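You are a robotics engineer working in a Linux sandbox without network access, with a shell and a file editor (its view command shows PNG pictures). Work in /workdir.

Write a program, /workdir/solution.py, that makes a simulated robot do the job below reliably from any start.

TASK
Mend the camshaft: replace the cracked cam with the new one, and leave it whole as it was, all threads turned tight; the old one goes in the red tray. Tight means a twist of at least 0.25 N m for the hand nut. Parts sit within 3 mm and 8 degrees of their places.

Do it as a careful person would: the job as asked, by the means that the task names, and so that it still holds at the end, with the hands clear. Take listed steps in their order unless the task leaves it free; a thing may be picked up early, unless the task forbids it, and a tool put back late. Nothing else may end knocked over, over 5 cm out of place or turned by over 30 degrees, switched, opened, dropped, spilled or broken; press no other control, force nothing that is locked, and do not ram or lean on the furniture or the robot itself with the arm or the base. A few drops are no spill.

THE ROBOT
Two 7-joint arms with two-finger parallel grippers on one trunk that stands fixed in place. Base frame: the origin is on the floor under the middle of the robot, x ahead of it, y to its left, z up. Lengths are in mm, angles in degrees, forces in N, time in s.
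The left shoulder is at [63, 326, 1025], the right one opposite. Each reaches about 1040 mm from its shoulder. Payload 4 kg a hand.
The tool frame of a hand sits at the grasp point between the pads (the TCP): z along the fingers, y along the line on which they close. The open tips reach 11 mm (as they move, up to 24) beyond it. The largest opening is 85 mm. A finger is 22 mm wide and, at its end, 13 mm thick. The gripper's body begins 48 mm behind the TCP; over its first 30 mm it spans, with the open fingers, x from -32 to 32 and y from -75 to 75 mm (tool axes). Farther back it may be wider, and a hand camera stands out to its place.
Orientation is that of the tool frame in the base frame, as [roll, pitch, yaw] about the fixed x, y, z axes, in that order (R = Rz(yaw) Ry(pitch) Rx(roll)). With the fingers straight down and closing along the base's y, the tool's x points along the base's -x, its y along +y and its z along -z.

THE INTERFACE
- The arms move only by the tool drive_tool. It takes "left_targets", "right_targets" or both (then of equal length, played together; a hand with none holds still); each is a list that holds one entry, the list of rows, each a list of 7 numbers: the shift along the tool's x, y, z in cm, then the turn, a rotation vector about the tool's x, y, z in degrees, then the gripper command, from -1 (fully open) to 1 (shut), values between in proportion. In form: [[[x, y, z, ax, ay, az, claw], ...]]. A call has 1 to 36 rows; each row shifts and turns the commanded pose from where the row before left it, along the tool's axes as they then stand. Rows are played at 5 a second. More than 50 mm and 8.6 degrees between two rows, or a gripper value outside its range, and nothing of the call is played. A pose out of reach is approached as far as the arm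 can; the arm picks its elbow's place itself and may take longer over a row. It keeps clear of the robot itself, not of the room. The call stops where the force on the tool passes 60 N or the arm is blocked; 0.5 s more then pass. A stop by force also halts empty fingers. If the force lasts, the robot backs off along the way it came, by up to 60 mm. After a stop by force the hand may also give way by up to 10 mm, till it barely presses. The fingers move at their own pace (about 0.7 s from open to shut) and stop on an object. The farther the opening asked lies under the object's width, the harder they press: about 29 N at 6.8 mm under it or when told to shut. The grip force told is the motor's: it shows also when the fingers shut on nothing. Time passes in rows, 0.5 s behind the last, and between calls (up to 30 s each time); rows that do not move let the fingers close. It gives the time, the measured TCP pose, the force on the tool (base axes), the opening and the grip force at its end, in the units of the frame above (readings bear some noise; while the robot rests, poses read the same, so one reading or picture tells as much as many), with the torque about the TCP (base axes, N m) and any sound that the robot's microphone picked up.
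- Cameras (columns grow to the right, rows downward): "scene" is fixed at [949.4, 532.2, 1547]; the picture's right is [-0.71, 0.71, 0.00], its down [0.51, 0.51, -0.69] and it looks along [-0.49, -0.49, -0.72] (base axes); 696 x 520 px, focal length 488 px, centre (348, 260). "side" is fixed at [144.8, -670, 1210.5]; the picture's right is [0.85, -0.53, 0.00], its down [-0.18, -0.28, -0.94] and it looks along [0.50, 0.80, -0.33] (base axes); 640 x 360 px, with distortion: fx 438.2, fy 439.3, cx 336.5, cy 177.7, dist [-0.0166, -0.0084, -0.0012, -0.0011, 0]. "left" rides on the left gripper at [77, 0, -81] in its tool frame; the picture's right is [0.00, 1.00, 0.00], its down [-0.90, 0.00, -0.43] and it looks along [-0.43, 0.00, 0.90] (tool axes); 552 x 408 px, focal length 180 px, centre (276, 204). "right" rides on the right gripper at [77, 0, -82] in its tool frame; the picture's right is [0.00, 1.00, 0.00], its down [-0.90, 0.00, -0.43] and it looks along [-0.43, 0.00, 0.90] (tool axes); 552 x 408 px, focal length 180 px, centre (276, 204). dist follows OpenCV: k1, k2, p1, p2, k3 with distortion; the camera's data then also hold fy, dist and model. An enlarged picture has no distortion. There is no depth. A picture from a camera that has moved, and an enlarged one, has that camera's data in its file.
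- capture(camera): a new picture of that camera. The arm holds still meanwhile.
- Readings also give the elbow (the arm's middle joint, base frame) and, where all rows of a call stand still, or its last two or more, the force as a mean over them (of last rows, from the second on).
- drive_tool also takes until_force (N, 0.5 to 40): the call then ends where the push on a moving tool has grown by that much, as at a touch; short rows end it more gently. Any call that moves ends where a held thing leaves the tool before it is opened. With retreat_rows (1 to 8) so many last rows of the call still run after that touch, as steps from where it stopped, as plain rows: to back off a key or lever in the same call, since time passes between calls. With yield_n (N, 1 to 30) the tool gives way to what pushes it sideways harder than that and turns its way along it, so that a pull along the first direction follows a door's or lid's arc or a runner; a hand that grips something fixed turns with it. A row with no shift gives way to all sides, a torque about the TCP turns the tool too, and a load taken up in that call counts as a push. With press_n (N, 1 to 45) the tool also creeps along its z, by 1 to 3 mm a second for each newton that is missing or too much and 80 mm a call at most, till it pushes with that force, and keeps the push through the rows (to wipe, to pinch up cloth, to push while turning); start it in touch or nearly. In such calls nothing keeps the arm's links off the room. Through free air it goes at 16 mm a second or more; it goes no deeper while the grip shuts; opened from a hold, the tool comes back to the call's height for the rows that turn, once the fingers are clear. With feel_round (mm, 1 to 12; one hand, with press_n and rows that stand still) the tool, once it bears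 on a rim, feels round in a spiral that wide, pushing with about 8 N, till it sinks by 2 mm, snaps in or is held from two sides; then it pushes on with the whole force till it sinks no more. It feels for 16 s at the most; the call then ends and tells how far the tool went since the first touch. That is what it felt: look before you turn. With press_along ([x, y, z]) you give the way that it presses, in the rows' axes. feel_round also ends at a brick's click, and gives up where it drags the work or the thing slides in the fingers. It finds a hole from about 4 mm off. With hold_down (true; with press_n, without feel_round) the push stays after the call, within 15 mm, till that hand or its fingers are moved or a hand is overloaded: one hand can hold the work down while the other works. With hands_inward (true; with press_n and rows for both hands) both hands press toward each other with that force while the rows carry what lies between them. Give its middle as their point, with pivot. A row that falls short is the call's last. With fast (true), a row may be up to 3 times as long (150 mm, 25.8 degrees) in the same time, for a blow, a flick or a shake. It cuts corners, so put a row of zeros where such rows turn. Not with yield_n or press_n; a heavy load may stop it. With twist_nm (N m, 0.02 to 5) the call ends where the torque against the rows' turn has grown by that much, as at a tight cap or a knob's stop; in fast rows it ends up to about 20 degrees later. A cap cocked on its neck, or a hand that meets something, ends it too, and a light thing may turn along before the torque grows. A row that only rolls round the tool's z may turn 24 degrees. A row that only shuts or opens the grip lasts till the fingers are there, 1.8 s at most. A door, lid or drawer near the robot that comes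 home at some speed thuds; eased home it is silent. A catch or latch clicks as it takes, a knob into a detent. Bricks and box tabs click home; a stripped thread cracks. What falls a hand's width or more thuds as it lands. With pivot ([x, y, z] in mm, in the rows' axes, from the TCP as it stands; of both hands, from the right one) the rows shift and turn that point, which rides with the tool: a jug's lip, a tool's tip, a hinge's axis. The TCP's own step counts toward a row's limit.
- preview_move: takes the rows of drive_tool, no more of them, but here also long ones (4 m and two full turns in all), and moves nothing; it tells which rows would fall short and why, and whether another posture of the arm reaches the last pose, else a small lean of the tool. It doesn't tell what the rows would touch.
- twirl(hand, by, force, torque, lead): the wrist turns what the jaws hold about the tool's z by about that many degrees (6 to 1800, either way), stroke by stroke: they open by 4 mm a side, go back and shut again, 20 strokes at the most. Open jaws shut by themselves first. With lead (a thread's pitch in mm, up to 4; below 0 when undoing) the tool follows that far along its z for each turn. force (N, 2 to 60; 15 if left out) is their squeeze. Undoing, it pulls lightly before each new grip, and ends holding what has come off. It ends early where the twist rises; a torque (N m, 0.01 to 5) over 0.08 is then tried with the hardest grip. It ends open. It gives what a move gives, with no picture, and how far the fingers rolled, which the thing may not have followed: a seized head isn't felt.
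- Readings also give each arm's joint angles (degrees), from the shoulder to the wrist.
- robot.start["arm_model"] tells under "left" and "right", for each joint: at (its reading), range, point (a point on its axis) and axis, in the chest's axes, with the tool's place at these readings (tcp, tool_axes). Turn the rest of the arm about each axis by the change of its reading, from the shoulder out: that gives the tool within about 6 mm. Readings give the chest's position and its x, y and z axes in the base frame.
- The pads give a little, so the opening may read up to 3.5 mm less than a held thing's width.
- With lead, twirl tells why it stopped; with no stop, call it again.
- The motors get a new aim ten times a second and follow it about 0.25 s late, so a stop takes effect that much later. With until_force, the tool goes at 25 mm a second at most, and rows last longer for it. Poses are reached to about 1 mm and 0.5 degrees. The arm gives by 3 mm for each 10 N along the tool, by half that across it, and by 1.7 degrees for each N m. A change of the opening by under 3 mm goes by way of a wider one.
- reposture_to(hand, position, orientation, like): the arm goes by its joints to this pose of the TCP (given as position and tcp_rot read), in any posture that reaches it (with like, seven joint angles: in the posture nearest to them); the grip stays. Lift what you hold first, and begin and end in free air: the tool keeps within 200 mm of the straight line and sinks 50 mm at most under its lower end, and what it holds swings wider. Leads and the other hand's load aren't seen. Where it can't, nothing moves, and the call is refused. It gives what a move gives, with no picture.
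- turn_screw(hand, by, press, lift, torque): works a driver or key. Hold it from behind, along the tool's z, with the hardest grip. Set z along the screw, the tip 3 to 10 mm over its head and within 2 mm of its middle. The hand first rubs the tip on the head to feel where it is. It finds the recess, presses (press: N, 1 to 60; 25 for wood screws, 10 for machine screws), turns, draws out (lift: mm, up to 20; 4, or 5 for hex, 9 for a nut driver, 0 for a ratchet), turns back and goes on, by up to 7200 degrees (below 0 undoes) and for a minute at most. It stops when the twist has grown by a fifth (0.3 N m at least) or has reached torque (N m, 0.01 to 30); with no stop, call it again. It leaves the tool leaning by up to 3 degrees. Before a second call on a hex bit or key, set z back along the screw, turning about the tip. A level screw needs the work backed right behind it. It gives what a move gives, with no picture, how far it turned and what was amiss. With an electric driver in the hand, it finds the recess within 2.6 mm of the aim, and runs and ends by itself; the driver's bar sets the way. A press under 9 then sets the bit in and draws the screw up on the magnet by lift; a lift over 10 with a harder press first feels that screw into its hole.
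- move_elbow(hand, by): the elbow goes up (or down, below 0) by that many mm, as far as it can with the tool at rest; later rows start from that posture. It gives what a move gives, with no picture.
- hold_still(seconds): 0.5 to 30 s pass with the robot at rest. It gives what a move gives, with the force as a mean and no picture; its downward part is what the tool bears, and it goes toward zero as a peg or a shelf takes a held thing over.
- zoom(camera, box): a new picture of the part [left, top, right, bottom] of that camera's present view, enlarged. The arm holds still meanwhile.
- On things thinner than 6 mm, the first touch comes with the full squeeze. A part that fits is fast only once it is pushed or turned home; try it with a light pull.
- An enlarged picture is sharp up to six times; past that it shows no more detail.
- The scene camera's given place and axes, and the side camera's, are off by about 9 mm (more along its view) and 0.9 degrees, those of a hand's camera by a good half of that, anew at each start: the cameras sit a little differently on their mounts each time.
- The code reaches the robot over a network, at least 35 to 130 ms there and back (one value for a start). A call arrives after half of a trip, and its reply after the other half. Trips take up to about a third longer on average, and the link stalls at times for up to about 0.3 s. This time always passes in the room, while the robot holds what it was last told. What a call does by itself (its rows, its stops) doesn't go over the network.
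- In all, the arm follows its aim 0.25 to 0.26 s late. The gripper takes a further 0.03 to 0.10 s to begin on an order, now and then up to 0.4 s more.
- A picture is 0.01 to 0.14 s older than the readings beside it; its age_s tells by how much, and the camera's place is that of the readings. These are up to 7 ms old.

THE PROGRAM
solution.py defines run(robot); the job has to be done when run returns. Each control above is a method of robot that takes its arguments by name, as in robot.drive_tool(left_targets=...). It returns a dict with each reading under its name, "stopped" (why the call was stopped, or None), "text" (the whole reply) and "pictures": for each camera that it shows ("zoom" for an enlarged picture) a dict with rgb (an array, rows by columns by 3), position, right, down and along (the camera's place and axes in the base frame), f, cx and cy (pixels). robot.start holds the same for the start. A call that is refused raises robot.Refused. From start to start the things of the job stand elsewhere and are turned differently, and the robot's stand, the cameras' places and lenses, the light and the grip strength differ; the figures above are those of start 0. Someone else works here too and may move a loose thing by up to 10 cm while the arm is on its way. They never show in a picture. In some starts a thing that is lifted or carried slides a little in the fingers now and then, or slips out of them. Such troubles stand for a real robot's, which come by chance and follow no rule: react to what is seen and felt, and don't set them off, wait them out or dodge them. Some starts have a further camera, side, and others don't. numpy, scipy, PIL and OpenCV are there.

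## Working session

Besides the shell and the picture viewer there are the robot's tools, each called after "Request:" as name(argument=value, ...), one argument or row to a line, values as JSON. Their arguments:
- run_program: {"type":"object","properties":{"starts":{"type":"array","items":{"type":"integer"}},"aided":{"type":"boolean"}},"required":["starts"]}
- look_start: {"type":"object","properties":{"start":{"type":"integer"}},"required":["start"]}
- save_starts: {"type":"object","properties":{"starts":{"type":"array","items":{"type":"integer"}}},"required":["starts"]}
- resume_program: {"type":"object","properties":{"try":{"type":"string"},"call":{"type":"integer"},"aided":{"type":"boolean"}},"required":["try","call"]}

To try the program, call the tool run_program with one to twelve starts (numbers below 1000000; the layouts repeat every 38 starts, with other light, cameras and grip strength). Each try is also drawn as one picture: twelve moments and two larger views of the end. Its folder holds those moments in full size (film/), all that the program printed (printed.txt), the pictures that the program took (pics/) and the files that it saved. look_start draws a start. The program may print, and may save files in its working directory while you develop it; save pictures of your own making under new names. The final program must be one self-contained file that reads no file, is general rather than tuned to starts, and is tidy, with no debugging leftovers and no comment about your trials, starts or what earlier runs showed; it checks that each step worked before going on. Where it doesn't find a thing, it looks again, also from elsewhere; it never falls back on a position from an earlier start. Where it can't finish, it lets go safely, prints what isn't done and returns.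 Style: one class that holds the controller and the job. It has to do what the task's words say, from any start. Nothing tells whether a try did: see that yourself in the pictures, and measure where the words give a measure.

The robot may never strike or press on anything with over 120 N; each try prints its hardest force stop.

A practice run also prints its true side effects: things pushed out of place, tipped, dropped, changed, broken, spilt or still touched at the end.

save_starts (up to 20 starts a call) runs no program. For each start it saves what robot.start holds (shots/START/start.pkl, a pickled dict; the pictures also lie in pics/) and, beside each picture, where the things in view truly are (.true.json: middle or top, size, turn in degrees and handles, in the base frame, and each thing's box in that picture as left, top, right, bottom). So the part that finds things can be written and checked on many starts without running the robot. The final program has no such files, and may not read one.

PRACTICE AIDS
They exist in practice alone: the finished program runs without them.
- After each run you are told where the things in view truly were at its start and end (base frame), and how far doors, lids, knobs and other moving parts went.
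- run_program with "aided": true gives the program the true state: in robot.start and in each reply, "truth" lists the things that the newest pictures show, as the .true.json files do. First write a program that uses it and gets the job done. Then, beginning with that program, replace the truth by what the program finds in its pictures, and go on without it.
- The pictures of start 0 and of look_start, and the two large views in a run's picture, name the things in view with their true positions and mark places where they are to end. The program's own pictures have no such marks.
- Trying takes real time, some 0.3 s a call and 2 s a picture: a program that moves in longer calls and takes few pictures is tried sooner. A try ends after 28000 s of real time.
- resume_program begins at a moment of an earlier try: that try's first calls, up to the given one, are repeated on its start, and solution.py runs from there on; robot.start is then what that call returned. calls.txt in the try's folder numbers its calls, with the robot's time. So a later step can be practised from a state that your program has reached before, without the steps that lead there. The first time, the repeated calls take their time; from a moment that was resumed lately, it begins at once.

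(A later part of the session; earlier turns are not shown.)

```bash
cd /workdir && cat src/c_survey.py src/b2_table.py
```

```text
    def look(self, point, size, hand=None):
        """An enlarged picture from a hand's camera of a patch of that size round a point."""
        hand = hand or self.hand
        height, width = self.first[hand]['rgb'].shape[:2]
        view = self.mounted(dict(self.first[hand], told=compose(self.pose(hand), self.lens[hand])),
                            self.mount.get(hand, np.zeros(6)))
        depth = max((point - view['eye']) @ view['axes'][:, 2], 20.0)
        half = np.clip(view['f'] * size / 2 / depth, height / 12, height / 2 - 1) * np.array([width / height, 1.0])
        middle = np.clip(self.project(view, point), half, [width, height] - half)
        box = np.round(np.r_[middle - half, middle + half]).astype(int).tolist()
        return self.view_of(self.robot.zoom(camera=hand, box=box)['pictures']['zoom'], hand)

    def find_fixture(self):
        """Find the plate from where the hands stand, else from a fan of other places."""
        views = list(self.first.values())
        for azimuth in (None, 0, 35, -35):
            if azimuth is not None:
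                for hand, side in zip(HANDS, (0, 0) if azimuth == 0 else (10, -10)):
                    lookout = self.shoulder[hand] + 400 * heading(azimuth + side) + 170 * UP
                    self.reposture(hand, (lookout, attitude(azimuth + side, 20)), False)
                views = [self.view_of(self.robot.capture(camera=c)['pictures'][c], c) for c in ('scene',) + HANDS]
            self.base = self.spot_plate(views)
            if self.base is not None:
                self.nose = bearing(self.chest[0] - self.base)
                return
        raise RuntimeError('the camshaft is nowhere to be seen')

    def calibrate(self, hand):
        """Look at the plate's bolts from several sides to fix the plate's pose and the camera's mounting."""
        outward = self.outward(hand, self.base)
        far = np.linalg.norm((self.base - self.shoulder[hand])[:2]) > 800
        goals = []
        for azimuth, tilt, roll in ((0, 0, 0), (30, 0, -45), (0, 14, 0), (-30, 0, 45), (0, -8, 70), (0, -8, -70)):
            rotation = attitude(outward + azimuth / (1 + far), tilt + (58 if far else 24)) @ turn(UP, roll)
            goals.append((self.base + (150 if far else 110) * UP - 145 * rotation[:, 2], rotation))
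        goals = [g for g in goals if self.posture(hand, g, far) is not None]
        if len(goals) < 3:
            raise RuntimeError(f'the {hand} hand cannot get a look at the plate')
        self.engage(hand, far, goals[:1])
        views, sightings = [], []
        for goal in goals:
            if self.in_reach(hand, self.route(goal)):
                self.travel(goal)
                views.append(self.look(self.base + 10 * UP, 200 if self.mount else 250))
                sightings += self.sight_bolts(views[-1])
                self.adjust(hand, sightings)
            if len(sightings) >= 13 and len(views) >= 4:
                break
        if len(sightings) < 8:
            raise RuntimeError(f'the {hand} camera does not show the bolts of the plate')
        views = [self.mounted(view, self.mount[hand]) for view in views]
        self.read_arrow(views)
        ring = self.base + contour(circle(100), 5.0)[0]
        colours = np.vstack([self.sample(view['rgb'], self.project(view, ring)) for view in views])
        self.tone[hand] = np.median(colours[colours.min(1) > 0.35 * colours.max()], axis=0) + 10.0
        self.fixture[hand] = self.base
        self.aim = {h: self.pose(h) for h in HANDS}

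    def sight_bolts(self, view):
        """The bolts in a picture, each as (view, place on the plate, pixel)."""
        pixels = self.bolts_in(view)
        spots = np.array([self.on_plane(view, p, self.table + BOLTS[0, 2]) for p in pixels]).reshape(-1, 3)
        if not self.mount:
            pairs = [(a, b) for a, b in itertools.combinations(spots, 2) if abs(np.linalg.norm(a - b) - 150) < 18]
            if not pairs:
                return []
            a, b = min(pairs, key=lambda pair: np.abs(np.linalg.norm(spots - sum(pair) / 2, axis=1) - 75).clip(0, 15).sum())
            self.base = np.r_[(a + b)[:2] / 2, self.table]
            self.nose += wrap(bearing(a - b) - 45 - self.nose, 90)
        gaps = [np.linalg.norm(BOLTS @ turn(UP, self.nose).T + self.base - spot, axis=1) for spot in spots]
        return [(view, BOLTS[gap.argmin()], pixel) for pixel, gap in zip(pixels, gaps) if gap.min() < 22]

    def adjust(self, hand, sightings):
        """Least squares over the bolt sightings for the plate's pose and the camera's mounting error."""
        def misses(values):
            out = [(self.project(self.mounted(view, values[4:]), values[:3] + turn(UP, values[3]) @ bolt) - pixel)
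                   * 300 / view['f'] / 0.15 for view, bolt, pixel in sightings]
            return np.concatenate(out + [values[4:] / [6, 6, 6, 0.6, 0.6, 0.6]])

        if len(sightings) >= 2:
            values = least_squares(misses, np.r_[self.base, self.nose, self.mount.get(hand, np.zeros(6))]).x
            values = least_squares(misses, values, loss='cauchy', f_scale=2.0).x
            self.base, self.nose, self.mount[hand] = values[:3], float(values[3]), values[4:]

    def read_arrow(self, views):
        """Settle which side of the plate carries the yellow arrow, along which the noses lie."""
        patch = self.grid((52, 0), 8, 1.0, PLATE_TOP)
        masks = [self.tinted(view, 'yellow').astype(np.float32) for view in views]
        votes = [sum(self.sample(mask, self.project(view, self.base + patch @ turn(UP, self.nose + 90 * k).T)).mean()
                     for view, mask in zip(views, masks)) for k in range(4)]
        if max(votes) > 0.15:
            self.nose = wrap(self.nose + 90 * int(np.argmax(votes)))
        elif not self.fixture:
            raise RuntimeError('the arrow on the plate is not to be seen')

    def overlook(self, aside, far=False):
        """Pictures of the table from high above, that far to the left of the camshaft; far: of the table's back."""
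        ahead, left = heading(self.nose + 180), heading(self.nose - 90)
        middle = self.base + aside * left
        for hand in sorted(HANDS, key=lambda h: np.linalg.norm(self.shoulder[h] - middle)):
            for back in (150, 230):
                goal = (middle - back * ahead + 320 * UP, attitude(self.nose + 180, 38 if far else 22))
                if self.posture(hand, goal, False) is not None and self.engage(hand, False, [goal]):
                    self.travel(goal)
                    self.fingers(85)
                    return [self.look(middle + side * left + (300 if far else 30) * ahead, 520) for side in (-210, 210)]
        return []

    def survey(self):
        """Find the fixture, calibrate both hands on it, and chart the table with the tray and the new cam."""
        self.find_fixture()
        for hand in sorted(HANDS, key=lambda h: -np.linalg.norm(self.shoulder[h] - self.base)):
            if hand not in self.fixture:
                self.calibrate(hand)
        views = self.overlook(0)
        if not views:
            raise RuntimeError('neither hand can get a view of the table')
        self.cells = self.grid(self.base, 720, 4.0, self.table)
        self.room = np.zeros(self.cells.shape[:2])
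        self.map_table(views)
        self.tray = self.spot_tray(views)
        self.map_borders()
        self.identify(self.spare, views)

    def sight(self, part, guess):
        """A close look at a part that lies about as guessed. Returns its pose and the quality of the fit.

        The nut may be either way up; its underside shows fainter edges. A pose that dips into the ground counts less.
        """
        view, fits, ranked = self.look(middle_of(part, guess), 125), [], []
        for start in [guess, upturned(part, guess)][:1 + (part is self.nut)]:
            fits.append((*self.fit_resting(view, part, start, 10, 18 if part['where'] else 180), 0.0))
            if part['where'] in (None, 'astray'):
                fits.append((*self.fit_leaning(view, part, start, 12 if part['where'] else 180), 0.06))
        for pose, quality, doubt in fits:
            points, quality = rims(part, pose), quality * (1.3 if part is self.nut and pose[1][2, 2] < -0.7 else 1.0)
            dip = np.clip((self.ground(points) - points[:, 2]).max() - 2, 0, 5)
            ranked.append((quality - doubt - 0.03 * dip, pose, quality))
        _, pose, quality = max(ranked, key=lambda fit: fit[0])
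        return pose, quality * (self.has_colour(view, part, pose) and not self.taken(part, pose))

    def taken(self, part, pose):
        """Whether the shaft or another part is known to fill this place."""
        middle = pose[0] + part['height'] / 2 * pose[1][:, 2]
        gaps = [(middle - self.place_of(p)[0] - p['height'] / 2 * UP, p['height']) for p in self.parts if p is not part and p['where']]
        if abs(pose[1][2, 2]) < 0.7:
            gaps.append((middle - self.base - STUD_TOP / 2 * UP, STUD_TOP))
        return any(np.linalg.norm(gap[:2]) < 22 and abs(gap[2]) < height / 2 + 1 for gap, height in gaps)

    def note(self, part, pose, quality):
        """Note how a part was seen to lie: on its seat, in the tray, flat on the table, or astray."""
        level, yaw = pose[1][2, 2] > 0.99, bearing(pose[1][:, 0])
        above = pose[0][2] - self.table
        if quality < 0.38:
            part['where'] = None
        elif self.on_axis(pose[0]):
            seated = level and -5 < above - part['seat'] < (13 if part is self.nut else 5)
            aligned = not part['keyed'] or abs(wrap(yaw - self.nose)) < 15
            part.update(where='shaft' if seated and aligned else 'astray', pose=pose)
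        elif part is self.cracked and self.in_tray(middle_of(part, pose)):
            part.update(where='tray', pose=pose)
        elif level and abs(above) < 5 and self.ground(pose[0]) == self.table and part['where'] != 'astray':
            part.update(where='table', pose=(pose[0] - above * UP, turn(UP, yaw)))
        else:
            part.update(where='astray', pose=pose)

    def identify(self, part, views):
        """Take a closer look at what resembles the part in these pictures, and note where it is."""
        found = sorted((entry for view in views for entry in self.likely_places(view, part)), key=lambda entry: -entry[0])
        looked, best = [], (None, 0.0)
        for _, guess in found:
            mark = np.r_[middle_of(part, guess), 20 * guess[1][2, 2]]
            if not self.taken(part, guess) and all(np.linalg.norm(mark - other) > 14 for other in looked):
                looked.append(mark)
                best = max(best, self.sight(part, guess), key=lambda seen: seen[1])
            if best[1] > 0.58 or len(looked) == 10:
                break
        if best[1] > 0.45:
            self.note(part, *best)
        return part['where'] is not None

    def search(self, part):
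        """Look for a part from above, first where it was last."""
        last = 0.0 if part['pose'] is None else (part['pose'][0] - self.base) @ heading(self.nose - 90)
        for aside, far in ((0.6 * last, False), (260, False), (-260, False), (-200, True), (200, True), (0, False)):
            views = self.overlook(aside, far)
            if far:
                self.map_table(views)
                self.map_borders()
            if self.identify(part, views):
                return
        raise RuntimeError(f"the {part['name']} is nowhere to be seen")

    def find_tray(self):
        for aside in (0, -260, 260):
            self.tray = self.spot_tray(self.overlook(aside))
            if self.tray:
                return
        raise RuntimeError('the red tray is nowhere to be seen')

    def spot_tray(self, views):
        """Pose of the red tray: the rectangle that is red both at the height of its rim and of its foot."""
        cells = self.grid(self.base, 720, 4.0, self.table)
        red = 0.0
        for view in views:
            mask = self.tinted(view, 'red').astype(np.float32)
            red = np.maximum(red, np.minimum(*(self.sample(mask, self.project(view, cells + z * UP))
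                                               for z in (TRAY_FLOOR, TRAY_RIM))))
        best = (0.0, None)
        for yaw in np.arange(0, 180, 3.0):
            beyond = (np.abs(self.grid((0, 0), 120, 4.0, 0.0) @ turn(UP, yaw))[..., :2] - TRAY_HALF).max(-1)
            inside, rim, outside = beyond < 0, (beyond < 0) & (beyond > -10), (beyond > 1) & (beyond < 20)
            kernel = 0.4 * inside / inside.sum() + 0.6 * rim / rim.sum() - 3 * outside / outside.sum()
            score = cv2.filter2D(red, -1, kernel.astype(np.float32))
            if score.max() > best[0]:
                best = (score.max(), (cells.reshape(-1, 3)[score.argmax()], turn(UP, yaw)))
        return best[1] if best[0] > 0.4 else None

    def map_table(self, views):
        """Add to the chart of the bare table round the plate: how far each place is from its borders and from anything on it."""
        bare, known = np.zeros(self.room.shape, bool), self.room > 0
        for view in views:
            gx, gy, noise = self.slopes(view['rgb'], 1.6)
            smooth = np.sqrt((gx ** 2 + gy ** 2).sum(-1)) < max(3.5 * noise, 0.016)
            smooth = ndimage.binary_erosion(smooth & ~self.tinted(view, 'red'), iterations=2)
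            bare |= self.sample(smooth.astype(np.float32), self.project(view, self.cells)) > 0.9
        labels, _ = ndimage.label(ndimage.binary_erosion(bare, iterations=3))
        votes = np.bincount(labels[(known | (np.linalg.norm(self.cells - self.base, axis=-1) < 140)) & (labels > 0)], minlength=2)
        bare &= ndimage.binary_dilation(np.isin(labels, np.flatnonzero(votes > 0.15 * votes.sum())), iterations=4)
        self.room = 4 * ndimage.distance_transform_edt(bare | known)

    def map_borders(self):
        """Chart how far each place lies inside the table's borders; what stands on the table counts as table."""
        standing = np.min([self.beside(self.cells, prism) for prism in self.obstacles() if prism[3] < 30], axis=0) < 18
        table = (self.room > 0) | standing | (np.linalg.norm(self.cells - self.base, axis=-1) < 110)
        table = ndimage.binary_fill_holes(ndimage.binary_closing(table, iterations=3))
        self.inland = 4 * (ndimage.distance_transform_edt(table) - ndimage.distance_transform_edt(~table))

    def charted(self, chart, points):
        columns, rows = np.clip(np.round((points[:, :2] - self.cells[0, 0, :2]) / 4), 0, len(chart) - 1).astype(int).T
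        return chart[rows, columns]

    def likely_places(self, view, part):
        """Where a picture shows something like the part, at rest or hanging on the shaft, as (score, pose)."""
        field = self.directions(view['rgb'], 1.4)
        busy = cv2.blur(np.linalg.norm(field, axis=-1), (41, 41))
        cells = self.cells[self.inland > -30]
        cells[:, 2] = self.ground(cells)
        pixels = self.project(view, cells + part['height'] / 2 * UP)
        cells = cells[(self.sample(busy, pixels) > 0.22) & (np.linalg.norm(cells - self.base, axis=1) > 38)]
        tiles = np.unique(cells[:, :2] // 56, axis=0, return_inverse=True)[1]
        stack = max([p['seat'] + p['height'] for p in self.parts if p['where'] == 'shaft'] + [self.spare['seat']])
        groups = [cells[tiles == k] for k in np.unique(tiles)]
        groups += [self.base + np.outer(np.arange(z, min(z + 32, STUD_TOP), 2.0), UP) for z in np.arange(stack, STUD_TOP, 32)]
        stances = [[turn(UP, yaw) for yaw in (range(0, 360, 8) if part['keyed'] else [0])],
                   [turn(UP, yaw) @ part['side'] for yaw in range(0, 360 if part['skirt'] or part['keyed'] else 180, 10)]]
        if part['skirt']:
            stances[0].append(turn([1, 0, 0], 180))
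        found = []
        for spots, rotations in itertools.product(groups, stances):
            middle = spots.mean(0)
            score = np.array([self.agreement(view, field, part, resting(part, r, middle), spots - middle) for r in rotations])
            r, s = np.unravel_index(score.argmax(), score.shape)
            pose = resting(part, rotations[r], spots[s])
            if score[r, s] > 0.35:
                inland = self.charted(self.inland, spots[[s]])[0] > 0
                found.append((score[r, s] + 0.15 * inland + 0.15 * self.has_colour(view, part, pose), pose))
        return found

    def has_colour(self, view, part, pose):
        """Whether the part's colour shows at this pose, judged against the table's."""
        if abs(pose[1][2, 2]) > 0.7:
            ring = contour(part['outline'], 3.0)[0] * max(0.82, 13.5 / np.abs(part['outline']).max())
            points = (ring + (part['height'] if pose[1][2, 2] > 0 else part['skirt']) * UP) @ pose[1].T + pose[0]
        else:
            points = pose[0] + np.outer(np.linspace(part['skirt'] + 2, part['height'] - 2, 9), pose[1][:, 2]) + part['width'] / 2 * UP
        samples = (self.sample(view['rgb'], self.project(view, points)) + 10.0) / self.tone[view['camera']]
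        red, green, blue = np.median(samples, axis=0)
        colour = 'brown' if red > 1.3 * blue else 'dark' if green < 0.6 else 'pale'
        return colour in part['colour'] and red < 1.9 * green and np.mean(samples[:, 2] > 1.7 * samples[:, 0]) < 0.2
```

```bash
cd /workdir && cat src/d_plan.py
```

```text
    # ------------------------------------------------------------------ planning

    @staticmethod
    def grasp(part, position, style, azimuth):
        """Tool pose whose pads meet an upright part on its axis, with the finger tips at its grip height."""
        tilt, higher = style
        rotation, inset = attitude(azimuth, tilt), 11 * np.clip(tilt / 45, -1, 1)
        height = part['grip'] + higher + (11 - abs(inset)) * np.sin(np.radians(abs(tilt)))
        return position + height * UP - rotation @ [-inset, 0, tip_reach(part['width'])], rotation

    def headroom(self, position):
        """How far a part rises from this place before it moves sideways."""
        return self.table + STUD_TOP + 14 - position[2] if self.on_axis(position) else TRAY_RIM + 12

    def strain(self, part, position, manner, azimuths):
        """Rough cost of grasps at a place from several azimuths: how far the arm twists and stretches."""
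        hand, _, (tilt, higher) = manner
        off = np.abs(wrap(azimuths - self.outward(hand, position)))
        lean, angles = np.radians(tilt), np.radians(azimuths)
        along = np.column_stack([np.sin(lean) * np.cos(angles), np.sin(lean) * np.sin(angles), -np.cos(lean) + 0 * angles])
        reach = np.linalg.norm(position + (30 + self.headroom(position)) * UP - 330 * along - self.shoulder[hand], axis=1)
        allowed = not self.on_axis(position) or (tilt in part['tilts'] and not higher)
        possible = allowed & (reach < 740) & (off <= (140 if tilt < 30 else 105 - tilt))
        return np.where(possible, off / (90 - tilt) + np.maximum(reach - 630, 0) / 60, np.inf)

    def hindrance(self, part, position, manner, azimuth):
        """Further cost of one grasp, from the gap round the open hand; infinite where the arm cannot take it."""
        hand, flipped, style = manner
        tool = self.grasp(part, position, style, azimuth)
        prisms = [p for p in self.obstacles(but=part) if p[0][2] > position[2] + part['grip'] + style[1] - 1]
        gap = self.clearance(self.hull(part['width'] + WIDE) @ tool[1].T + tool[0], prisms)
        lifts = (0, self.headroom(position), max(self.table + 170 - tool[0][2], 0))
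        if gap < 3 or any(self.posture(hand, raised(tool, z), flipped) is None for z in lifts):
            return np.inf
        return max(11 - gap, 0) / 1.5 + self.repeats(part, tool)

    @staticmethod
    def repeats(part, tool):
        """Cost of a grasp that is much like those that have failed on this part."""
        return sum(max(4 - np.linalg.norm(rotvec(tool[1].T @ other)) / 12, 0) for other in part['tried'])

    def spots(self, part):
        """Places on the bare table, clear of everything else, as (cost, position), best first."""
        cells = self.cells[::3, ::3][self.room[::3, ::3] > 42]
        cells = cells[np.linalg.norm(cells - self.base, axis=1) < 460]
        costs = np.linalg.norm(cells - self.base, axis=1) / 90 + np.maximum(110 - self.charted(self.inland, cells), 0) / 35
        prisms, spots = self.obstacles(but=part), []
        for k in np.argsort(costs):
            position = np.r_[cells[k, :2], self.table]
            if (len(spots) < 36 and all(np.linalg.norm(position - other) > 50 for _, other in spots)
                    and self.clearance(position[None] - 200 * UP, prisms, terrain=False) > 68 + part['lobe']):
                spots.append((costs[k], position))
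        return spots

    def plans(self, part, where):
        """First legs of the cheapest ways to take a part somewhere, regrasping on the table where one grasp will not do.

        The search runs over places and yaws in steps of 10 degrees, and checks a grasp in full only once a way uses it.
        A leg is (hand, flipped wrist, style, azimuth at the start, kind of goal, pose there, azimuth there).
        """
        start = self.place_of(part)
        places = [(None, 0.0, start[0])] + [('table', *spot) for spot in self.spots(part)]
        if where == 'shaft':
            places.append((where, 0.0, self.seat_of(part)[0]))
        elif where == 'tray':
            places += [(where, abs(x) / 30, self.tray[0] + self.tray[1] @ [x, 0, TRAY_FLOOR]) for x in (0, -15, 15)]
        kinds, tolls, positions = (np.array(column) for column in zip(*places))
        manners = [(h, f, s) for h in HANDS for f in (False, True) for s in STYLES if s[0] >= 30 or not f]
        steps = np.arange(36)
        twists = steps[np.abs(wrap(10 * steps, 180)) <= 20] if part['keyed'] else steps
        first = int(round((bearing(start[1][:, 0]) - self.nose) / 10)) % 36
        azimuths = np.tile(self.nose + 10.0 * steps, (len(places), 1))
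        azimuths[0] += wrap(bearing(start[1][:, 0]) - azimuths[0, first])
        cost = np.array([[self.strain(part, p, m, a) for m in manners] for p, a in zip(positions, azimuths)])
        holding = (np.array([4 + STYLES[s] + 0.8 * (h != self.hand) + 1.5 * (f != (s[0] > 45)) for h, f, s in manners])[:, None]
                   + part['keyed'] * (wrap(10 * twists, 180) / 18) ** 2)
        askew = np.where((steps == 0) | (where != 'shaft'), 0.0, np.inf if part['keyed'] else 3.0)
        final = np.where(kinds == where, tolls, np.inf)[:, None] + askew
        checked = set()
        while True:
            to_go, levels = final, []
            for _ in range(3):
                put = cost[:, :, None] + to_go[:, None, (steps - twists[:, None]) % 36]
                take = cost[:, :, (steps + twists[:, None]) % 36] + (put.min((0, 3)) + holding)[..., None]
                to_go = np.minimum(final, np.where((kinds == 'table')[:, None], take.min((1, 2)) + tolls[:, None], np.inf))
                levels.insert(0, (take, put))
            if take[0, :, :, first].min() == np.inf:
                return
            place, yaw, grasps = 0, first, []
            for take, put in levels:
                m, t = np.unravel_index(take[place, :, :, yaw].argmin(), holding.shape)
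                goal, a = np.unravel_index(put[:, m, t].argmin(), azimuths.shape)
                grasps += [(place, m, (yaw + twists[t]) % 36), (goal, m, a)]
                place, yaw = goal, (a - twists[t]) % 36
                if final[place, yaw] < np.inf:
                    break
            for p, m, a in set(grasps) - checked:
                cost[p, m, a] += self.hindrance(part, positions[p], manners[m], azimuths[p, a])
            if checked.issuperset(grasps):
                (_, m, a), (goal, _, b) = grasps[:2]
                pose = (positions[goal], turn(UP, azimuths[goal, b] - azimuths[0, a]) @ start[1])
                yield *manners[m], azimuths[0, a], kinds[goal], pose, azimuths[goal, b]
                cost[0, m] += 2.0
                cost[goal, m] += 1.0
            checked.update(grasps)

    def awkwardness(self, part, tool, span):
        """Cost of a tool pose from the gaps round the open hand; infinite where it would touch something."""
        points = self.hull(span + NARROW) @ tool[1].T + tool[0]
        prisms = self.obstacles(but=part)
        if points[:, 2].min() < self.table + 1.5 + TRAY_FLOOR * self.in_tray(tool[0]) or self.clearance(points, prisms) < 1.5:
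            return np.inf
        gap = self.clearance(points, [p for p in prisms if p[0][2] > points[:, 2].min()])
        return max(12 - gap, 0) / 1.5 if gap > 3 else np.inf

    def stretch(self, hand, flipped, tool):
        """Cost of a tool pose for an arm: how far it twists and stretches; infinite where it cannot."""
        if any(self.posture(hand, raised(tool, z), flipped) is None for z in (0, 50)):
            return np.inf
        reach = np.linalg.norm(tool[0] - 310 * tool[1][:, 2] - self.shoulder[hand])
        return (abs(wrap(facing(tool[1]) - self.outward(hand, tool[0]))) / 70 + max(reach - 630, 0) / 60
                + 0.8 * (hand != self.hand) + 1.0 * (flipped != self.flipped(hand)))

    def holds(self, part):
        """Grasps on a part however it lies, each as (cost, the part's pose, the tool's pose, width between the pads).

        The steep and the endwise grasps on a lying part cost more, since it has to be laid down and taken anew after them.
        """
        pose, lying = part['pose'], abs(part['pose'][1][2, 2]) < 0.7
        reverse = upturned(part, pose)
        ends, tilts = [(pose, pose)], (-25, -15, -7, 0, 15, 30, 45, 55, 65) + (78, 90, 105) * int(lying)
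        if pose[1][2, 2] < -0.7:
            ends, tilts = [(pose, reverse)], (-25, -30)
        elif lying and part is not self.nut:
            ends.append((reverse, reverse))
        sides = [(0.0, 0.0, a) for a in range(0, 360, 15) if not part['keyed'] or abs(wrap(a, 180)) <= 15]
        if part['keyed']:
            sides += [(part['lobe'], 3.5 * lying, a) for a in ((73, -73) if lying else (90, -90))]
        for (end, frame), tilt, higher, (along, deeper, azimuth) in itertools.product(ends, tilts, (0.0, 5.0), sides):
            span = part['width'] + 2 * along
            point = along * heading(0) + (deeper + np.clip((tilt - 65) / 3, 0, 7)) * heading(azimuth)
            tool = compose(frame, self.grasp(dict(part, width=span), point, (tilt, higher), azimuth))
            yield abs(tilt - 15) / 40 + higher / 3 + along / 10 + 10 * (tilt > 65), end, tool, span
        if lying and not part['keyed']:
            foot = middle_of(part, pose) - part['width'] / 2 * UP
            for tilt, side in itertools.product((-20, 0, 15, 30, 45, 55), (90, -90)):
                tool = self.grasp(dict(width=part['height'], grip=3.0), foot, (tilt, 0.0), bearing(pose[1][:, 2]) + side)
                yield 12 + abs(tilt) / 40, pose, tool, part['height']

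    def rescues(self, part):
        """Ways to take a part that leans, lies on its side or is hemmed in, best first, with those tried before last.

        Each is (hand, flipped wrist, the part's pose, the tool's pose, width between the pads).
        """
        grasps = [(cost + 3 * abs(tool[1][2, 1]) + self.repeats(part, tool) + self.awkwardness(part, tool, span), end, tool, span)
                  for cost, end, tool, span in self.holds(part) if tool[1][2, 2] < -0.35 and abs(tool[1][2, 1]) < 0.45]
        ways = []
        for cost, end, tool, span in sorted(grasps, key=lambda grasp: grasp[0]):
            if cost < min([way[0] + 1.0 for way in ways] + [np.inf]):
                ways += [(cost + self.stretch(h, f, tool), h, f, end, tool, span) for h in HANDS for f in (False, True)]
        return [way[1:] for way in sorted(ways, key=lambda way: way[0]) if way[0] < np.inf]

    def berths(self):
        """Ways to set the held part down, best first, as (flipped wrist, pose).

        It is stood up if the hand can do that, else laid on its side where a slanting grasp can take it again.
        """
        part, hand, axis = self.held, self.hand, self.hold[1][:, 2]
        tilt = np.degrees(np.arctan2(axis[0], -axis[2]))
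        if abs(axis[1]) > 0.7:
            tilt = 0.0
        elif not -45 < tilt < 74:
            tilt = wrap(tilt + 70, 180) + 20
        ways = []
        for (cost, spot), off in itertools.product(self.spots(part)[:20], (0, 30, -30, 70, -70, 120, -120)):
            outward = self.outward(hand, spot)
            goal = resting(part, attitude(outward + off, tilt) @ self.hold[1], spot)
            tools = [(self.carrying(raised(goal, 4.0)), self.span)]
            if abs(goal[1][2, 2]) < 0.7:
                again = self.grasp(dict(part, grip=3.0), spot, (35, 0.0), outward + wrap(bearing(goal[1][:, 2]) - outward, 180))
                tools.append((again, part['width'] + 2 * part['lobe']))
            cost += sum(self.awkwardness(part, *tool) for tool in tools)
            if cost < min([way[0] + 1.0 for way in ways] + [np.inf]):
                cost += sum(min(self.stretch(h, f, again) for h in HANDS for f in (False, True)) for again, _ in tools[1:])
                ways += [(cost + self.stretch(hand, f, tools[0][0]), f, goal) for f in (False, True)]
        return [way[1:] for way in sorted(ways, key=lambda way: way[0]) if way[0] < np.inf]
```

```bash
cd /workdir && cat src/b_vision.py; cat dev/ed.py dev/dbg.py dev/scn.py
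```

```text
    # ------------------------------------------------------------------ pictures

    def view_of(self, picture, camera):
        """A picture with its camera's pose, corrected by that camera's calibration."""
        axes = Rotation.from_matrix(np.column_stack([picture[k] for k in ('right', 'down', 'along')])).as_matrix()
        view = dict(camera=camera, rgb=picture['rgb'], f=picture['f'], told=(picture['position'] + self.offset(camera), axes),
                    centre=np.array([picture['cx'], picture['cy']]) - 0.5)
        return self.mounted(view, self.mount.get(camera, np.zeros(6)))

    @staticmethod
    def mounted(view, error):
        eye, axes = compose(view['told'], (error[:3], Rotation.from_rotvec(error[3:], degrees=True).as_matrix()))
        return dict(view, eye=eye, axes=axes)

    @staticmethod
    def project(view, points):
        local = (points - view['eye']) @ view['axes']
        return view['f'] * local[..., :2] / np.maximum(local[..., 2:], 1e-3) + view['centre']

    @staticmethod
    def on_plane(view, pixel, z):
        ray = view['axes'] @ np.r_[(np.asarray(pixel) - view['centre']) / view['f'], 1.0]
        return view['eye'] + ray * (z - view['eye'][2]) / ray[2]

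    @staticmethod
    def sample(image, pixels):
        count = pixels.size // 2
        padded = np.zeros((count // 1024 + 1, 1024, 2), np.float32)
        padded.reshape(-1, 2)[:count] = np.clip(pixels, -1e4, 1e4).reshape(-1, 2)
        values = cv2.remap(image, padded, None, cv2.INTER_LINEAR).reshape((-1,) + image.shape[2:])
        return values[:count].reshape(pixels.shape[:-1] + image.shape[2:])

    @staticmethod
    def grid(middle, half, cell, z):
        steps = np.arange(-half, half + cell / 2, cell)
        x, y = np.meshgrid(middle[0] + steps, middle[1] + steps)
        return np.stack([x, y, np.full_like(x, z)], -1)

    @staticmethod
    def tinted(view, colour):
        """Mask of the pixels of a strong colour."""
        r, g, b = np.moveaxis(cv2.GaussianBlur(view['rgb'].astype(np.float32), (0, 0), 0.7), -1, 0)
        if colour == 'blue':
            return (b > 1.45 * r + 6) & (b > 1.25 * g)
        if colour == 'red':
            return (r > 1.7 * g + 8) & (r > 1.6 * b + 8) & (g < 1.45 * b + 6)
        return (np.minimum(r, g) > 1.45 * b + 15) & (g > 0.8 * r)

    @staticmethod
    def slopes(rgb, sigma):
        """Gradients of the log brightness per colour, and the level of their noise."""
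        image = cv2.GaussianBlur(np.log(rgb.astype(np.float32) + 25), (0, 0), sigma)
        gx, gy = (cv2.Sobel(image, cv2.CV_32F, *d) / 8 for d in ((1, 0), (0, 1)))
        floor = np.percentile(np.sqrt((gx ** 2 + gy ** 2).sum(-1))[::3, ::3], 35)
        return gx, gy, max(float(floor), 0.002 / sigma)

    def directions(self, rgb, sigma):
        """Edge direction as a doubled-angle vector whose length saturates with the contrast."""
        gx, gy, noise = self.slopes(rgb, sigma)
        xx, yy, xy = (gx * gx).sum(-1), (gy * gy).sum(-1), (gx * gy).sum(-1)
        return np.dstack([xx - yy, 2 * xy]) / (xx + yy + (4 * noise) ** 2)[..., None]

    # ------------------------------------------------------------------ fitting a part to a picture

    @staticmethod
    def edges(part, pose, eye, spacing=1.5):
        """Points and tangents, in the part's frame, of the edges that face the eye."""
        eye = pose[1].T @ (eye - pose[0])
        top = part['height'] * UP
        over, under = eye[2] > top[2], eye[2] < 0

        def off_axis(points, z):
            """How far from the axis the lines of sight from these points pass that height."""
            through = (points + (eye - points) * np.clip((z - points[:, 2:]) / (eye[2] - points[:, 2:]), 0, 1))[:, :2]
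            return np.abs(through).max(1) if part['keyed'] else np.linalg.norm(through, axis=1)

        rim, rim_way = contour(part['outline'], spacing)
        bore, bore_way = contour(part['bore'], spacing)
        foot = rim + part['skirt'] * UP
        sight = eye - foot
        turned = (np.cross(rim_way, UP) * sight).sum(1) / np.linalg.norm(sight, axis=1)
        flank, lit = turned > 0.12, (off_axis(bore, top[2]) < part['bore'].max() - 0.8) & (part['skirt'] == 0)
        lines = [(part['face'] * rim + top, rim_way, flank | over), (bore + top, bore_way, over), (bore, bore_way, lit | under),
                 (foot, rim_way, flank | (under & (off_axis(foot, 0.0) > NUT_HUB * (part['skirt'] > 0))))]
        grazed = np.flatnonzero(turned * np.roll(turned, 1) < 0) if abs(pose[1][2, 2]) < 0.7 else []
        heights = np.arange(spacing / 2, top[2], spacing)[:, None] * UP
        lines += [(rim[k] + heights, UP + 0 * heights, heights[:, 2] > part['skirt']) for k in grazed]
        if part['skirt']:
            hub, hub_way = contour(circle(NUT_HUB), spacing)
            lines.append((hub, hub_way, under | ((off_axis(hub, part['skirt']) > 22) & (hub @ eye > NUT_HUB ** 2))))
            for side in (NUT_HUB * heading(bearing(rim[k])) + heights for k in grazed):
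                shown = (eye[2] < part['skirt']) | (off_axis(side, part['skirt']) > 22)
                lines.append((side, UP + 0 * side, shown & (side[:, 2] < part['skirt'])))
        return tuple(np.vstack([line[k][np.broadcast_to(line[2], len(line[k]))] for line in lines]) for k in (0, 1))

    def outline_in(self, view, points, tangents):
        pixels = self.project(view, points)
        way = self.project(view, points + 0.1 * tangents) - pixels
        way /= np.linalg.norm(way, axis=-1, keepdims=True) + 1e-9
        return pixels, np.stack([way[..., 1], -way[..., 0]], -1)

    def past_shaft(self, view, points):
        """Which of these points the shaft does not hide."""
        sight, off = view['eye'] - points, (self.base - points)[:, :2]
        nearest = (sight[:, :2] * off).sum(1) / (sight[:, :2] ** 2).sum(1)
        below = (self.table + STUD_TOP - points[:, 2]) / sight[:, 2]
        return (below < 0) | (np.linalg.norm(np.clip(nearest, 0, below)[:, None] * sight[:, :2] - off, axis=1) > 10.5)

    def refine(self, view, slopes, part, pose, freedom):
        """Pull a pose onto the nearest edges. freedom: columns of allowed shifts and turns, scaled by their spread."""
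        gx, gy, noise = slopes
        scale = view['f'] / np.linalg.norm(pose[0] - view['eye'])
        start, state, quality = pose, np.zeros(freedom.shape[1]), 0.0
        pivot = start[0] + start[1] @ (part['height'] / 2 * UP)

        def posed(values):
            step = freedom @ values
            position, rotation = swung(start, pivot, cv2.Rodrigues(np.radians(step[3:]))[0])
            return position + step[:3], rotation

        for reach in (2.5, 2.0, 1.5, 1.2, 1.2, 1.2):
            pose = posed(state)
            points, tangents = self.edges(part, pose, view['eye'])
            shown = self.past_shaft(view, points @ pose[1].T + pose[0])
            points, tangents = (points[shown], tangents[shown]) if shown.mean() > 0.45 else (points, tangents)
            pixels, normals = self.outline_in(view, points @ pose[1].T + pose[0], tangents @ pose[1].T)
            span = max(reach * scale, 3.0)
            offsets = np.linspace(-span, span, 41)
            probes = pixels[:, None] + offsets[None, :, None] * normals[:, None]
            across = np.linalg.norm(self.sample(gx, probes) * normals[:, None, :1] +
                                    self.sample(gy, probes) * normals[:, None, 1:], axis=-1)
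            best = np.argmax(across * np.exp(-0.7 * (offsets / span) ** 2), axis=1)
            strength = across[np.arange(len(best)), best]
            contrast = strength ** 2 / (strength ** 2 + (3 * noise) ** 2 + np.median(across, axis=1) ** 2)
            miss, tolerance = offsets[best], max(0.3 * scale, 0.8)
            support = contrast * np.exp(-0.5 * (miss / tolerance) ** 2)
            quality = float(np.sqrt(abs(np.linalg.det(support * normals.T @ normals) / np.linalg.det(normals.T @ normals))))
            nudged = [posed(state + 1e-3 * e) for e in np.eye(len(state))]
            jacobian = np.column_stack([((self.project(view, points @ r.T + p) - pixels) * normals).sum(1) / 1e-3
                                        for p, r in nudged])
            step = np.zeros(len(state))
            for width in (span / 2, span / 3, span / 4):
                weight = contrast / (1 + ((miss - jacobian @ step) / width) ** 2) ** 2 / (3 * tolerance) ** 2
                step = np.linalg.solve(jacobian.T @ (weight[:, None] * jacobian) + np.eye(len(state)),
                                       jacobian.T @ (weight * miss) - state)
            state = state + step
        return posed(state), quality

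    def agreement(self, view, field, part, pose, shifts):
        """How well a picture's edges follow the part's, with all directions weighed evenly, for each shift of a pose."""
        points, tangents = self.edges(part, pose, view['eye'], 3.0)
        points = points @ pose[1].T + pose[0]
        across, down = self.outline_in(view, points, tangents @ pose[1].T)[1].T
        ways = np.column_stack([across ** 2 - down ** 2, 2 * across * down])
        even = np.maximum(1 - ways @ np.linalg.solve(ways.T @ ways + np.eye(2), ways.sum(0)), 0.05)
        seen = self.sample(field, self.project(view, shifts[:, None] + points))
        return seen.reshape(len(shifts), -1) @ (ways * even[:, None] / even.sum()).ravel()

    def fit(self, view, part, guess, rotations, pivot, shifts, freedom):
        """Best pose of the part, and its quality from 0 to 1, from the guess and the likeliest turns and shifts of it."""
        scale = view['f'] / np.linalg.norm(guess[0] - view['eye'])
        field = self.directions(view['rgb'], max(0.7 * scale, 1.0))
        turned = [swung(guess, pivot, rotation) for rotation in rotations]
        angles = np.minimum(np.linalg.norm(rotvec(rotations), axis=1), 30)
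        score = np.array([self.agreement(view, field, part, pose, shifts) for pose in turned]) - 0.003 * angles[:, None]
        marks = np.array([[0, 0, part['height']], [0, 0, 0], [3 * part['lobe'], 0, 0]])
        pixels = np.array([self.project(view, shifts[:, None] + marks @ r.T + p) for p, r in turned])
        starts, t = [guess], angles.argmin()
        for _ in range(6):
            s = score[t].argmax()
            starts.append((turned[t][0] + shifts[s], turned[t][1]))
            score[np.linalg.norm(pixels - pixels[t, s], axis=-1).max(-1) < 2.5 * scale] = -1
            t = score.max(1).argmax()
        slopes = self.slopes(view['rgb'], max(0.15 * scale, 0.8))
        return max((self.refine(view, slopes, part, start, freedom) for start in starts),
                   key=lambda found: found[1] - 0.001 * min(np.linalg.norm(rotvec(found[0][1] @ guess[1].T)), 30))

    def fit_resting(self, view, part, guess, spread, swing):
        """Fit a part that lies level within a spread (mm) and a swing (degrees) of the guess."""
        turnable = part['keyed'] or abs(guess[1][2, 2]) < 0.7
        spins = [turn(UP, a) for a in (np.arange(-swing, swing + 1, 6.0) if turnable else [0.0])]
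        return self.fit(view, part, guess, spins, middle_of(part, guess), self.grid((0, 0), spread, 2.0, 0.0).reshape(-1, 3),
                        np.diag([5, 5, 0.5, 0.3, 0.3, 8.0 * turnable]))

    def fit_leaning(self, view, part, guess, swing):
        """Fit a part that may lean on something."""
        leans = [np.eye(3)] + [turn(heading(a), tilt) for tilt in (14, 28, 42) for a in range(0, 360, 45)]
        spins = np.arange(-swing, swing + 1, 12.0) if part['keyed'] or abs(guess[1][2, 2]) < 0.7 else [0.0]
        return self.fit(view, part, guess, [lean @ turn(UP, a) for lean in leans for a in spins], middle_of(part, guess),
                        self.grid((0, 0), 10, 2.0, 0.0).reshape(-1, 3), np.diag([6, 6, 6, 10, 10, 8]))

    def fit_held(self, view, part, guess, tool):
        """Fit a part that may have slid or swivelled between the pads."""
        closing, axis = tool[1][:, 1], guess[1][:, 2]
        rotations = [turn(closing, pitch) @ turn(axis, spin)
                     for pitch in range(-24, 25, 6) for spin in ((-8, 0, 8) if part['keyed'] else (0,))]
        shifts = np.array([ahead * np.cross(closing, UP) - down * UP for ahead in range(-12, 13, 2) for down in range(-4, 13, 2)])
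        freedom = np.zeros((6, 6))
        freedom[:3, :3] = tool[1] * [4.0, 1.0, 4.0]
        freedom[3:, 3:] = np.column_stack([6 * closing, 0.7 * np.cross(closing, axis), 6.0 * part['keyed'] * axis])
        slid = self.fit(view, part, guess, rotations, guess[0] + (part['grip'] + 7) * axis, shifts, freedom)
        firm = self.fit_resting(view, part, guess, 2, 6)
        return firm if firm[1] > slid[1] - 0.05 else slid

    # ------------------------------------------------------------------ finding the fixture and the tray

    def spot_plate(self, views):
        """Rough middle of the blue plate on the table: the place and height on which the views agree."""
        masks = [self.tinted(view, 'blue').astype(np.float32) for view in views]
        radius = np.linalg.norm(self.grid((0, 0), 128, 8.0, 0.0), axis=-1)
        inner, outer = (radius < 68) & (radius > 30), (radius > 90) & (radius < 128)
        kernel = (inner / inner.sum() - 2 * outer / outer.sum()).astype(np.float32)
        best = (0.0, None)
        for z in np.arange(600.0, 950.0, 10.0):
            cells = self.grid((500, 0), 800, 8.0, z)
            score = sum(np.maximum(cv2.filter2D(self.sample(mask, self.project(view, cells)), -1, kernel), 0)
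                        for view, mask in zip(views, masks))
            if score.max() > best[0]:
                best = (score.max(), cells.reshape(-1, 3)[score.argmax()] - PLATE_TOP * UP)
        return best[1] if best[0] > 0.75 else None

    def bolts_in(self, view):
        """Pixels of the bolt heads: round gaps of the right size in the blue."""
        blue = self.tinted(view, 'blue')
        blue = ndimage.binary_closing(blue, iterations=1)
        labels, count = ndimage.label(ndimage.binary_fill_holes(blue) & ~blue)
        found = []
        for k, box in enumerate(ndimage.find_objects(labels), 1):
            rows, columns = np.nonzero(ndimage.binary_fill_holes(labels[box] == k))
            pixel = np.array([columns.mean() + box[1].start, rows.mean() + box[0].start])
            here, right, below = (self.on_plane(view, pixel + d, self.table + BOLTS[0, 2]) for d in ((0, 0), (1, 0), (0, 1)))
            spots = np.outer(columns, right - here) + np.outer(rows, below - here)
            radii = 2 * np.sqrt(np.linalg.eigvalsh(np.cov(spots[:, :2].T))) if len(rows) > 20 else np.zeros(2)
            if radii[0] > 5.0 and radii[1] < 8.5 and radii[1] < 1.3 * radii[0]:
                found.append(pixel)
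        return found
def sub(path, old, new, n=1):
    path='/workdir/src/'+path
    s=open(path).read(); assert s.count(old)>=1, (path, old); assert n is None or s.count(old)==n,(path,old,s.count(old)); open(path,'w').write(s.replace(old,new))
def block(path, start, end, new):
    path='/workdir/src/'+path
    s=open(path).read(); i=s.index(start); j=len(s) if end is None else s.index(end,i+1); open(path,'w').write(s[:i]+new+s[j:])


import pickle as _pk, time as _tm, traceback as _tb
np.set_printoptions(precision=1, suppress=True, linewidth=200)
DROPS=0
class Dev(CamshaftRepair):
    LOG=[]; N=0; TRUTH=None; DROPPED=[]
    def say(s,*a):
        line=f"[{s.now['time']:.0f} #{s.N}] "+' '.join(str(x) for x in a)
        open('trace.txt','a').write(line+'\n')
    def snap(s):
        s.now.pop('pictures',None)
        return _pk.loads(_pk.dumps({k:v for k,v in s.__dict__.items() if k not in('robot','cells','room','inland','say','first')}))
    def step(s):
        s.LOG.append(('state',s.N,s.snap()))
        try: return super().step()
        except Exception as e:
            s.say('EXC',repr(e), '' if isinstance(e,RuntimeError) else _tb.format_exc()[-600:]); raise
    def attempt(s,f,*a):
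        import io,contextlib
        with contextlib.redirect_stdout(io.StringIO()) as o: r=super().attempt(f,*a)
        if not r: s.SET=getattr(s,'SET',[])+[o.getvalue()[9:].strip()[:40]]
        return r
    def call(s,control,**a):
        try: r=super().call(control,**a)
        except s.robot.Refused as e:
            s.say('REFUSED',control,e); raise
        if control=='twirl': s.say(control,a.get('by'),a['hand'],r.get('fingers rolled'),r['stopped'],np.array(r[a['hand']+'_position']),r[a['hand']+'_opening'],r.get('heard',''))
        elif control=='reposture_to': s.say(control,a['hand'],r['stopped'],r[a['hand']+'_joint angles'])
        elif control=='hold_still': s.say('  still',s.force(s.hand))
        elif r['stopped'] or 'heard' in r['text']: s.say('  stop',str(r['stopped']).replace('the force on the tool changed by as much as was asked','TOUCH').split('; the commanded')[0],np.array(r[s.hand+'_position']),r[s.hand+'_force'],r[s.hand+'_opening'],r.get('heard',''))
        return r
    def look(s,point,size,hand=None):
        z=s.robot.zoom
        class R:
            def zoom(_,**a):
                r=z(**a); Dev.TRUTH=r.get('truth'); return r
        keep,s.robot=s.robot,R()
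        try: v=super().look(point,size,hand)
        finally: s.robot=keep
        Dev.VIEW=v; return v
    def calibrate(s,h):
        super().calibrate(h); s.say('cal',h,s.base,round(s.nose,1),s.mount[h],s.tone[h])
    def transfer(s,p,w):
        s.say('== transfer',p['name'],p['where'],'->',w,s.place_of(p)[0]-s.base,round(bearing(s.place_of(p)[1][:,0]))); return super().transfer(p,w)
    def rescue(s,p):
        s.say('== rescue',p['name'],p['pose'][0]-s.base,'axis',p['pose'][1][:,2].round(2).tolist()); return super().rescue(p)
    def engage(s,h,f,g):
        r=super().engage(h,f,g); s.say('engage',h,f,r); return r
    def pick(s,p,t,w):
        s.say('pick',p['name'],'z',t[1][:,2].round(2).tolist(),'az',round(facing(t[1])),w); r=super().pick(p,t,w); s.say('picked',r,s.now[s.hand+'_opening'],s.now[s.hand+'_finger_force'],s.now[s.hand+'_joint angles']); return r
    def lay(s,g,w):
        s.say('lay',w,g[0]-s.base,round(bearing(g[1][:,0])),round(g[1][2,2],2)); return super().lay(g,w)
    def slide(s,f):
        r=super().slide(f); s.say('slide to',round(f-s.table,1),r,s.carried()[0]-s.base); return r
    def bear_down(s,f):
        r=super().bear_down(f); s.say('bear_down',round(f-s.table,1),'rests at',round(r,1)); return r
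    def spot_tray(s,v):
        r=super().spot_tray(v); s.LOG.append(('tray',s.N,v,r)); s.say('tray',r and (r[0]-s.base,round(bearing(r[1][:,0])))); return r
    def fit_held(s,v,p,g,t):
        r=super().fit_held(v,p,g,t); s.LOG.append(('held',s.N,v,p['name'],g,t,r))
        s.say('fit_held',p['name'],'q',round(r[1],2),'shift',r[0][0]-g[0],'rot',rotvec(r[0][1]@g[1].T)); return r
    def sight(s,p,g):
        r=super().sight(p,g); s.LOG.append(('rest',s.N,Dev.VIEW,p['name'],g,(p['where'],Dev.TRUTH),r))
        s.say('sight',p['name'],p['where'],'q',round(r[1],2),r[0][0]-s.base,'shift',r[0][0]-g[0],'axis',r[0][1][:,2].round(2).tolist()); return r
    def overlook(s,*a):
        r=super().overlook(*a); s.say('overlook',a,len(r)); s.LOG.append(('over',s.N,r,Dev.TRUTH)); return r
    def travel(s,goal):
        if DROPS and s.held:
            rng=s.__dict__.setdefault('rng',np.random.default_rng(int(abs(s.base[0]*1e4))))
            name=s.held['name']; stops=[s.aim[s.hand]]+s.route(goal)
            poses=[p for a,b in zip(stops,stops[1:]) for p in s.path(s.hand,a,b,40.,8.,True)][:34]
            high=[k for k,p in enumerate(poses) if compose(p,s.hold)[0][2]>s.table+45]
            if high and len(Dev.DROPPED)<DROPS and Dev.DROPPED.count(name)<1 and rng.random()<{'spacer tube':0.6,'hand nut':0.3}.get(name,0.15):
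                Dev.DROPPED.append(name)
                rows=s.rows(s.hand,poses); k=int(rng.choice(high)); claw=1-2*min(s.span+25,85)/85
                rows=rows[:k+2]+[[0.]*7]
                for r in rows[max(k-1,0):]: r[6]=claw
                s.claw[s.hand]=claw
                s.call('drive_tool',**{s.hand+'_targets':[rows]}); s.aim[s.hand]=s.pose(s.hand)
                s.say('#### DROP',name,s.carried()[0]-s.base); s.check_hold('left the tool')
        return super().travel(goal)
    def feel_round(s):
        super().feel_round(); s.say('feel_round',s.carried()[0]-s.base)

class Count:
    def __init__(s,r): s.r=r; s.start=r.start; s.Refused=r.Refused
    def __getattr__(s,k):
        f=getattr(s.r,k)
        def g(**a):
            Dev.N+=1; return f(**a)
        return g

def finish(x):
    try:
        x.run()
    except Exception: x.say(_tb.format_exc()); print('CRASH',_tb.format_exc()[-150:])
    finally:
        import collections; print(dict(collections.Counter(getattr(x,'SET',[]))))
        _pk.dump(dict(log=Dev.LOG,maps=(x.cells,x.room,x.inland),end=x.snap(),first=x.first),open('log.pkl','wb'))

def run(robot):
    finish(Dev(Count(robot)))

DROPS=3
class Scn(Dev):
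    FORCE=None
    def holds(s,p):
        H=list(super().holds(p))
        if s.FORCE: return s.FORCE
        if abs(p['pose'][1][2,2])<0.7 and not p['keyed'] and p['name'] not in s.__dict__.setdefault('forced',[]):
            s.forced.append(p['name']); rng=np.random.default_rng(int(s.now['time']*10))
            endwise=rng.random()<0.6
            K=[h for h in H if (h[3]==p['height'] if endwise else h[0]>10 and h[3]!=p['height'])]
            s.say('#### FORCE','endwise' if endwise else 'steep',len(K))
            return K+[(c+30,*r) for c,*r in H]
        return H
    def edge(s):
        p=s.spare; pose=p['pose']; rng=np.random.default_rng(int(s.now['time']*10))
        s.FORCE=[(0,pose,compose(pose,s.grasp(dict(p,width=66.4),12.2*heading(0)+3.5*heading(a),(t,0.),a)),66.4) for a in(73,-73) for t in (55,65)]
        W=s.rescues(p); s.FORCE=None
        for hand,f,pose,tool,span in W:
            if s.engage(hand,f,[s.over(p,pose,tool),tool]):
                p['where']='astray'
                if not s.pick(p,tool,span): return
                ax=s.hold[1][:,2]; tilt=np.degrees(np.arctan2(ax[0],-ax[2]))-90
                S=s.spots(p)
                for k in rng.permutation(len(S)*6):
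                    spot=S[k//6][1]; goal=resting(p,attitude(s.outward(hand,spot)+(-130,-90,-40,40,90,130)[k%6],tilt)@s.hold[1],spot)
                    t=s.carrying(raised(goal,4.))
                    if s.awkwardness(p,t,span)+s.stretch(hand,False,t)<np.inf and s.engage(hand,False,[raised(t,25),t]):
                        s.lay(goal,'table'); p.update(where=None,tried=[]); s.say('#### EDGE',spot-s.base); return
                return
        s.say('#### no edge grasp')
    def step(s):
        if s.inland is not None and s.spare['where']=='table' and not s.held and s.__dict__.setdefault('edges_made',0)<2:
            global DROPS
            s.edges_made+=1; keep,DROPS=DROPS,0
            try: return s.edge()
            finally: DROPS=keep
        return super().step()

def run(robot):
    finish(Scn(Count(robot)))
```

```bash
cd /workdir && cat dev/t20.py dev/t21.py; ls runs | tail -40; df -h . | tail -1
```

```text
import sys,pickle,glob,time,collections; sys.path.insert(0,'/workdir/dev')
from t10 import *
from multiprocessing import Pool
def one(run):
    try: D=pickle.load(open(f'/workdir/runs/{run}/log.pkl','rb'))
    except Exception: return []
    L=D['log']; out=[]; x=restore(D,D['end']); seen=collections.Counter()
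    if not hasattr(x,'tone'): return []
    for p in x.parts: p['where']=None
    for e in L:
        if e[0]!='rest' or e[3]!='hand nut' or not isinstance(e[5][1],list): continue
        T=[t for t in e[5][1] if t['name']=='hand nut' and np.linalg.norm(middle_of(NUT,e[4])-t['centre'])<15]
        if not T: continue
        t=T[0]; key=(tuple(t['centre']),e[5][0]); seen[key]+=1
        if seen[key]>2: continue
        x.look=lambda *a:e[2]; x.nut['where']=e[5][0]
        try: pose,q=x.sight(x.nut,e[4])
        except KeyError: continue
        tilt=np.degrees(np.arccos(np.clip(pose[1][2,2],-1,1)))
        out.append(f"{'ok ' if abs(tilt-t['tilt'])<12 else 'BAD'} {run[1:]} #{e[1]} {e[5][0]} true {t['tilt']} fit {tilt:.0f} d {np.linalg.norm(middle_of(NUT,pose)-t['centre']):.1f} q {q:.2f}")
    return out
if __name__=='__main__':
    runs=sorted(r.split('/')[-1] for a in sys.argv[1:] for r in glob.glob('/workdir/runs/'+a))
    for o in Pool(2).imap(one,runs):
        for l in o: print(l,flush=True)
import sys,pickle,glob; sys.path.insert(0,'/workdir/dev')
from t10 import *
from show import draw,mont
ims=[]; kinds=sys.argv[1].split(',')
for run in sorted(glob.glob('/workdir/runs/02[01]_*')):
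    D=pickle.load(open(run+'/nut.pkl','rb')); x=restore(D,D['end']); p=x.nut; row=[]
    for k,(kind,v,pose,t) in enumerate(D['data']):
        if kind not in kinds or not t: continue
        v['rgb']=cv2.imdecode(v['rgb'],1); t=t[0]
        a=x.fit_resting(v,p,pose,10,18); b=x.fit_resting(v,p,upturned(p,pose),10,18)
        d=np.linalg.norm(middle_of(p,a[0])-t['centre']); row.append(f"{kind}{k}:{a[1]:.2f}/{b[1]:.2f}({d:.0f},{t['tilt']})")
        if a[1]-b[1]<float(sys.argv[2]) or a[1]<0.5: ims+=[draw(v,'hand nut',a[0],f'{run[-2:]} {k} true {a[1]:.2f}'),draw(v,'hand nut',b[0],f'wrong {b[1]:.2f}')]
    print(' '.join(row))
mont(ims[:16]) if ims else 0
013_start27
013_start28
013_start29
014_start31
014_start33
014_start34
014_start35
014_start36
014_start37
014_start55
014_start59
014_start60
014_start61
014_start64
014_start66
015_start31
016_start39
016_start40
016_start41
016_start43
016_start45
016_start46
016_start47
016_start49
016_start50
016_start51
017_start39
018_start41
019_start53
019_start54
019_start56
019_start57
019_start58
019_start62
020_start53
020_start56
020_start57
021_start63
021_start65
021_start67
/dev/vda        252G  2.7G   79G   4% /
```

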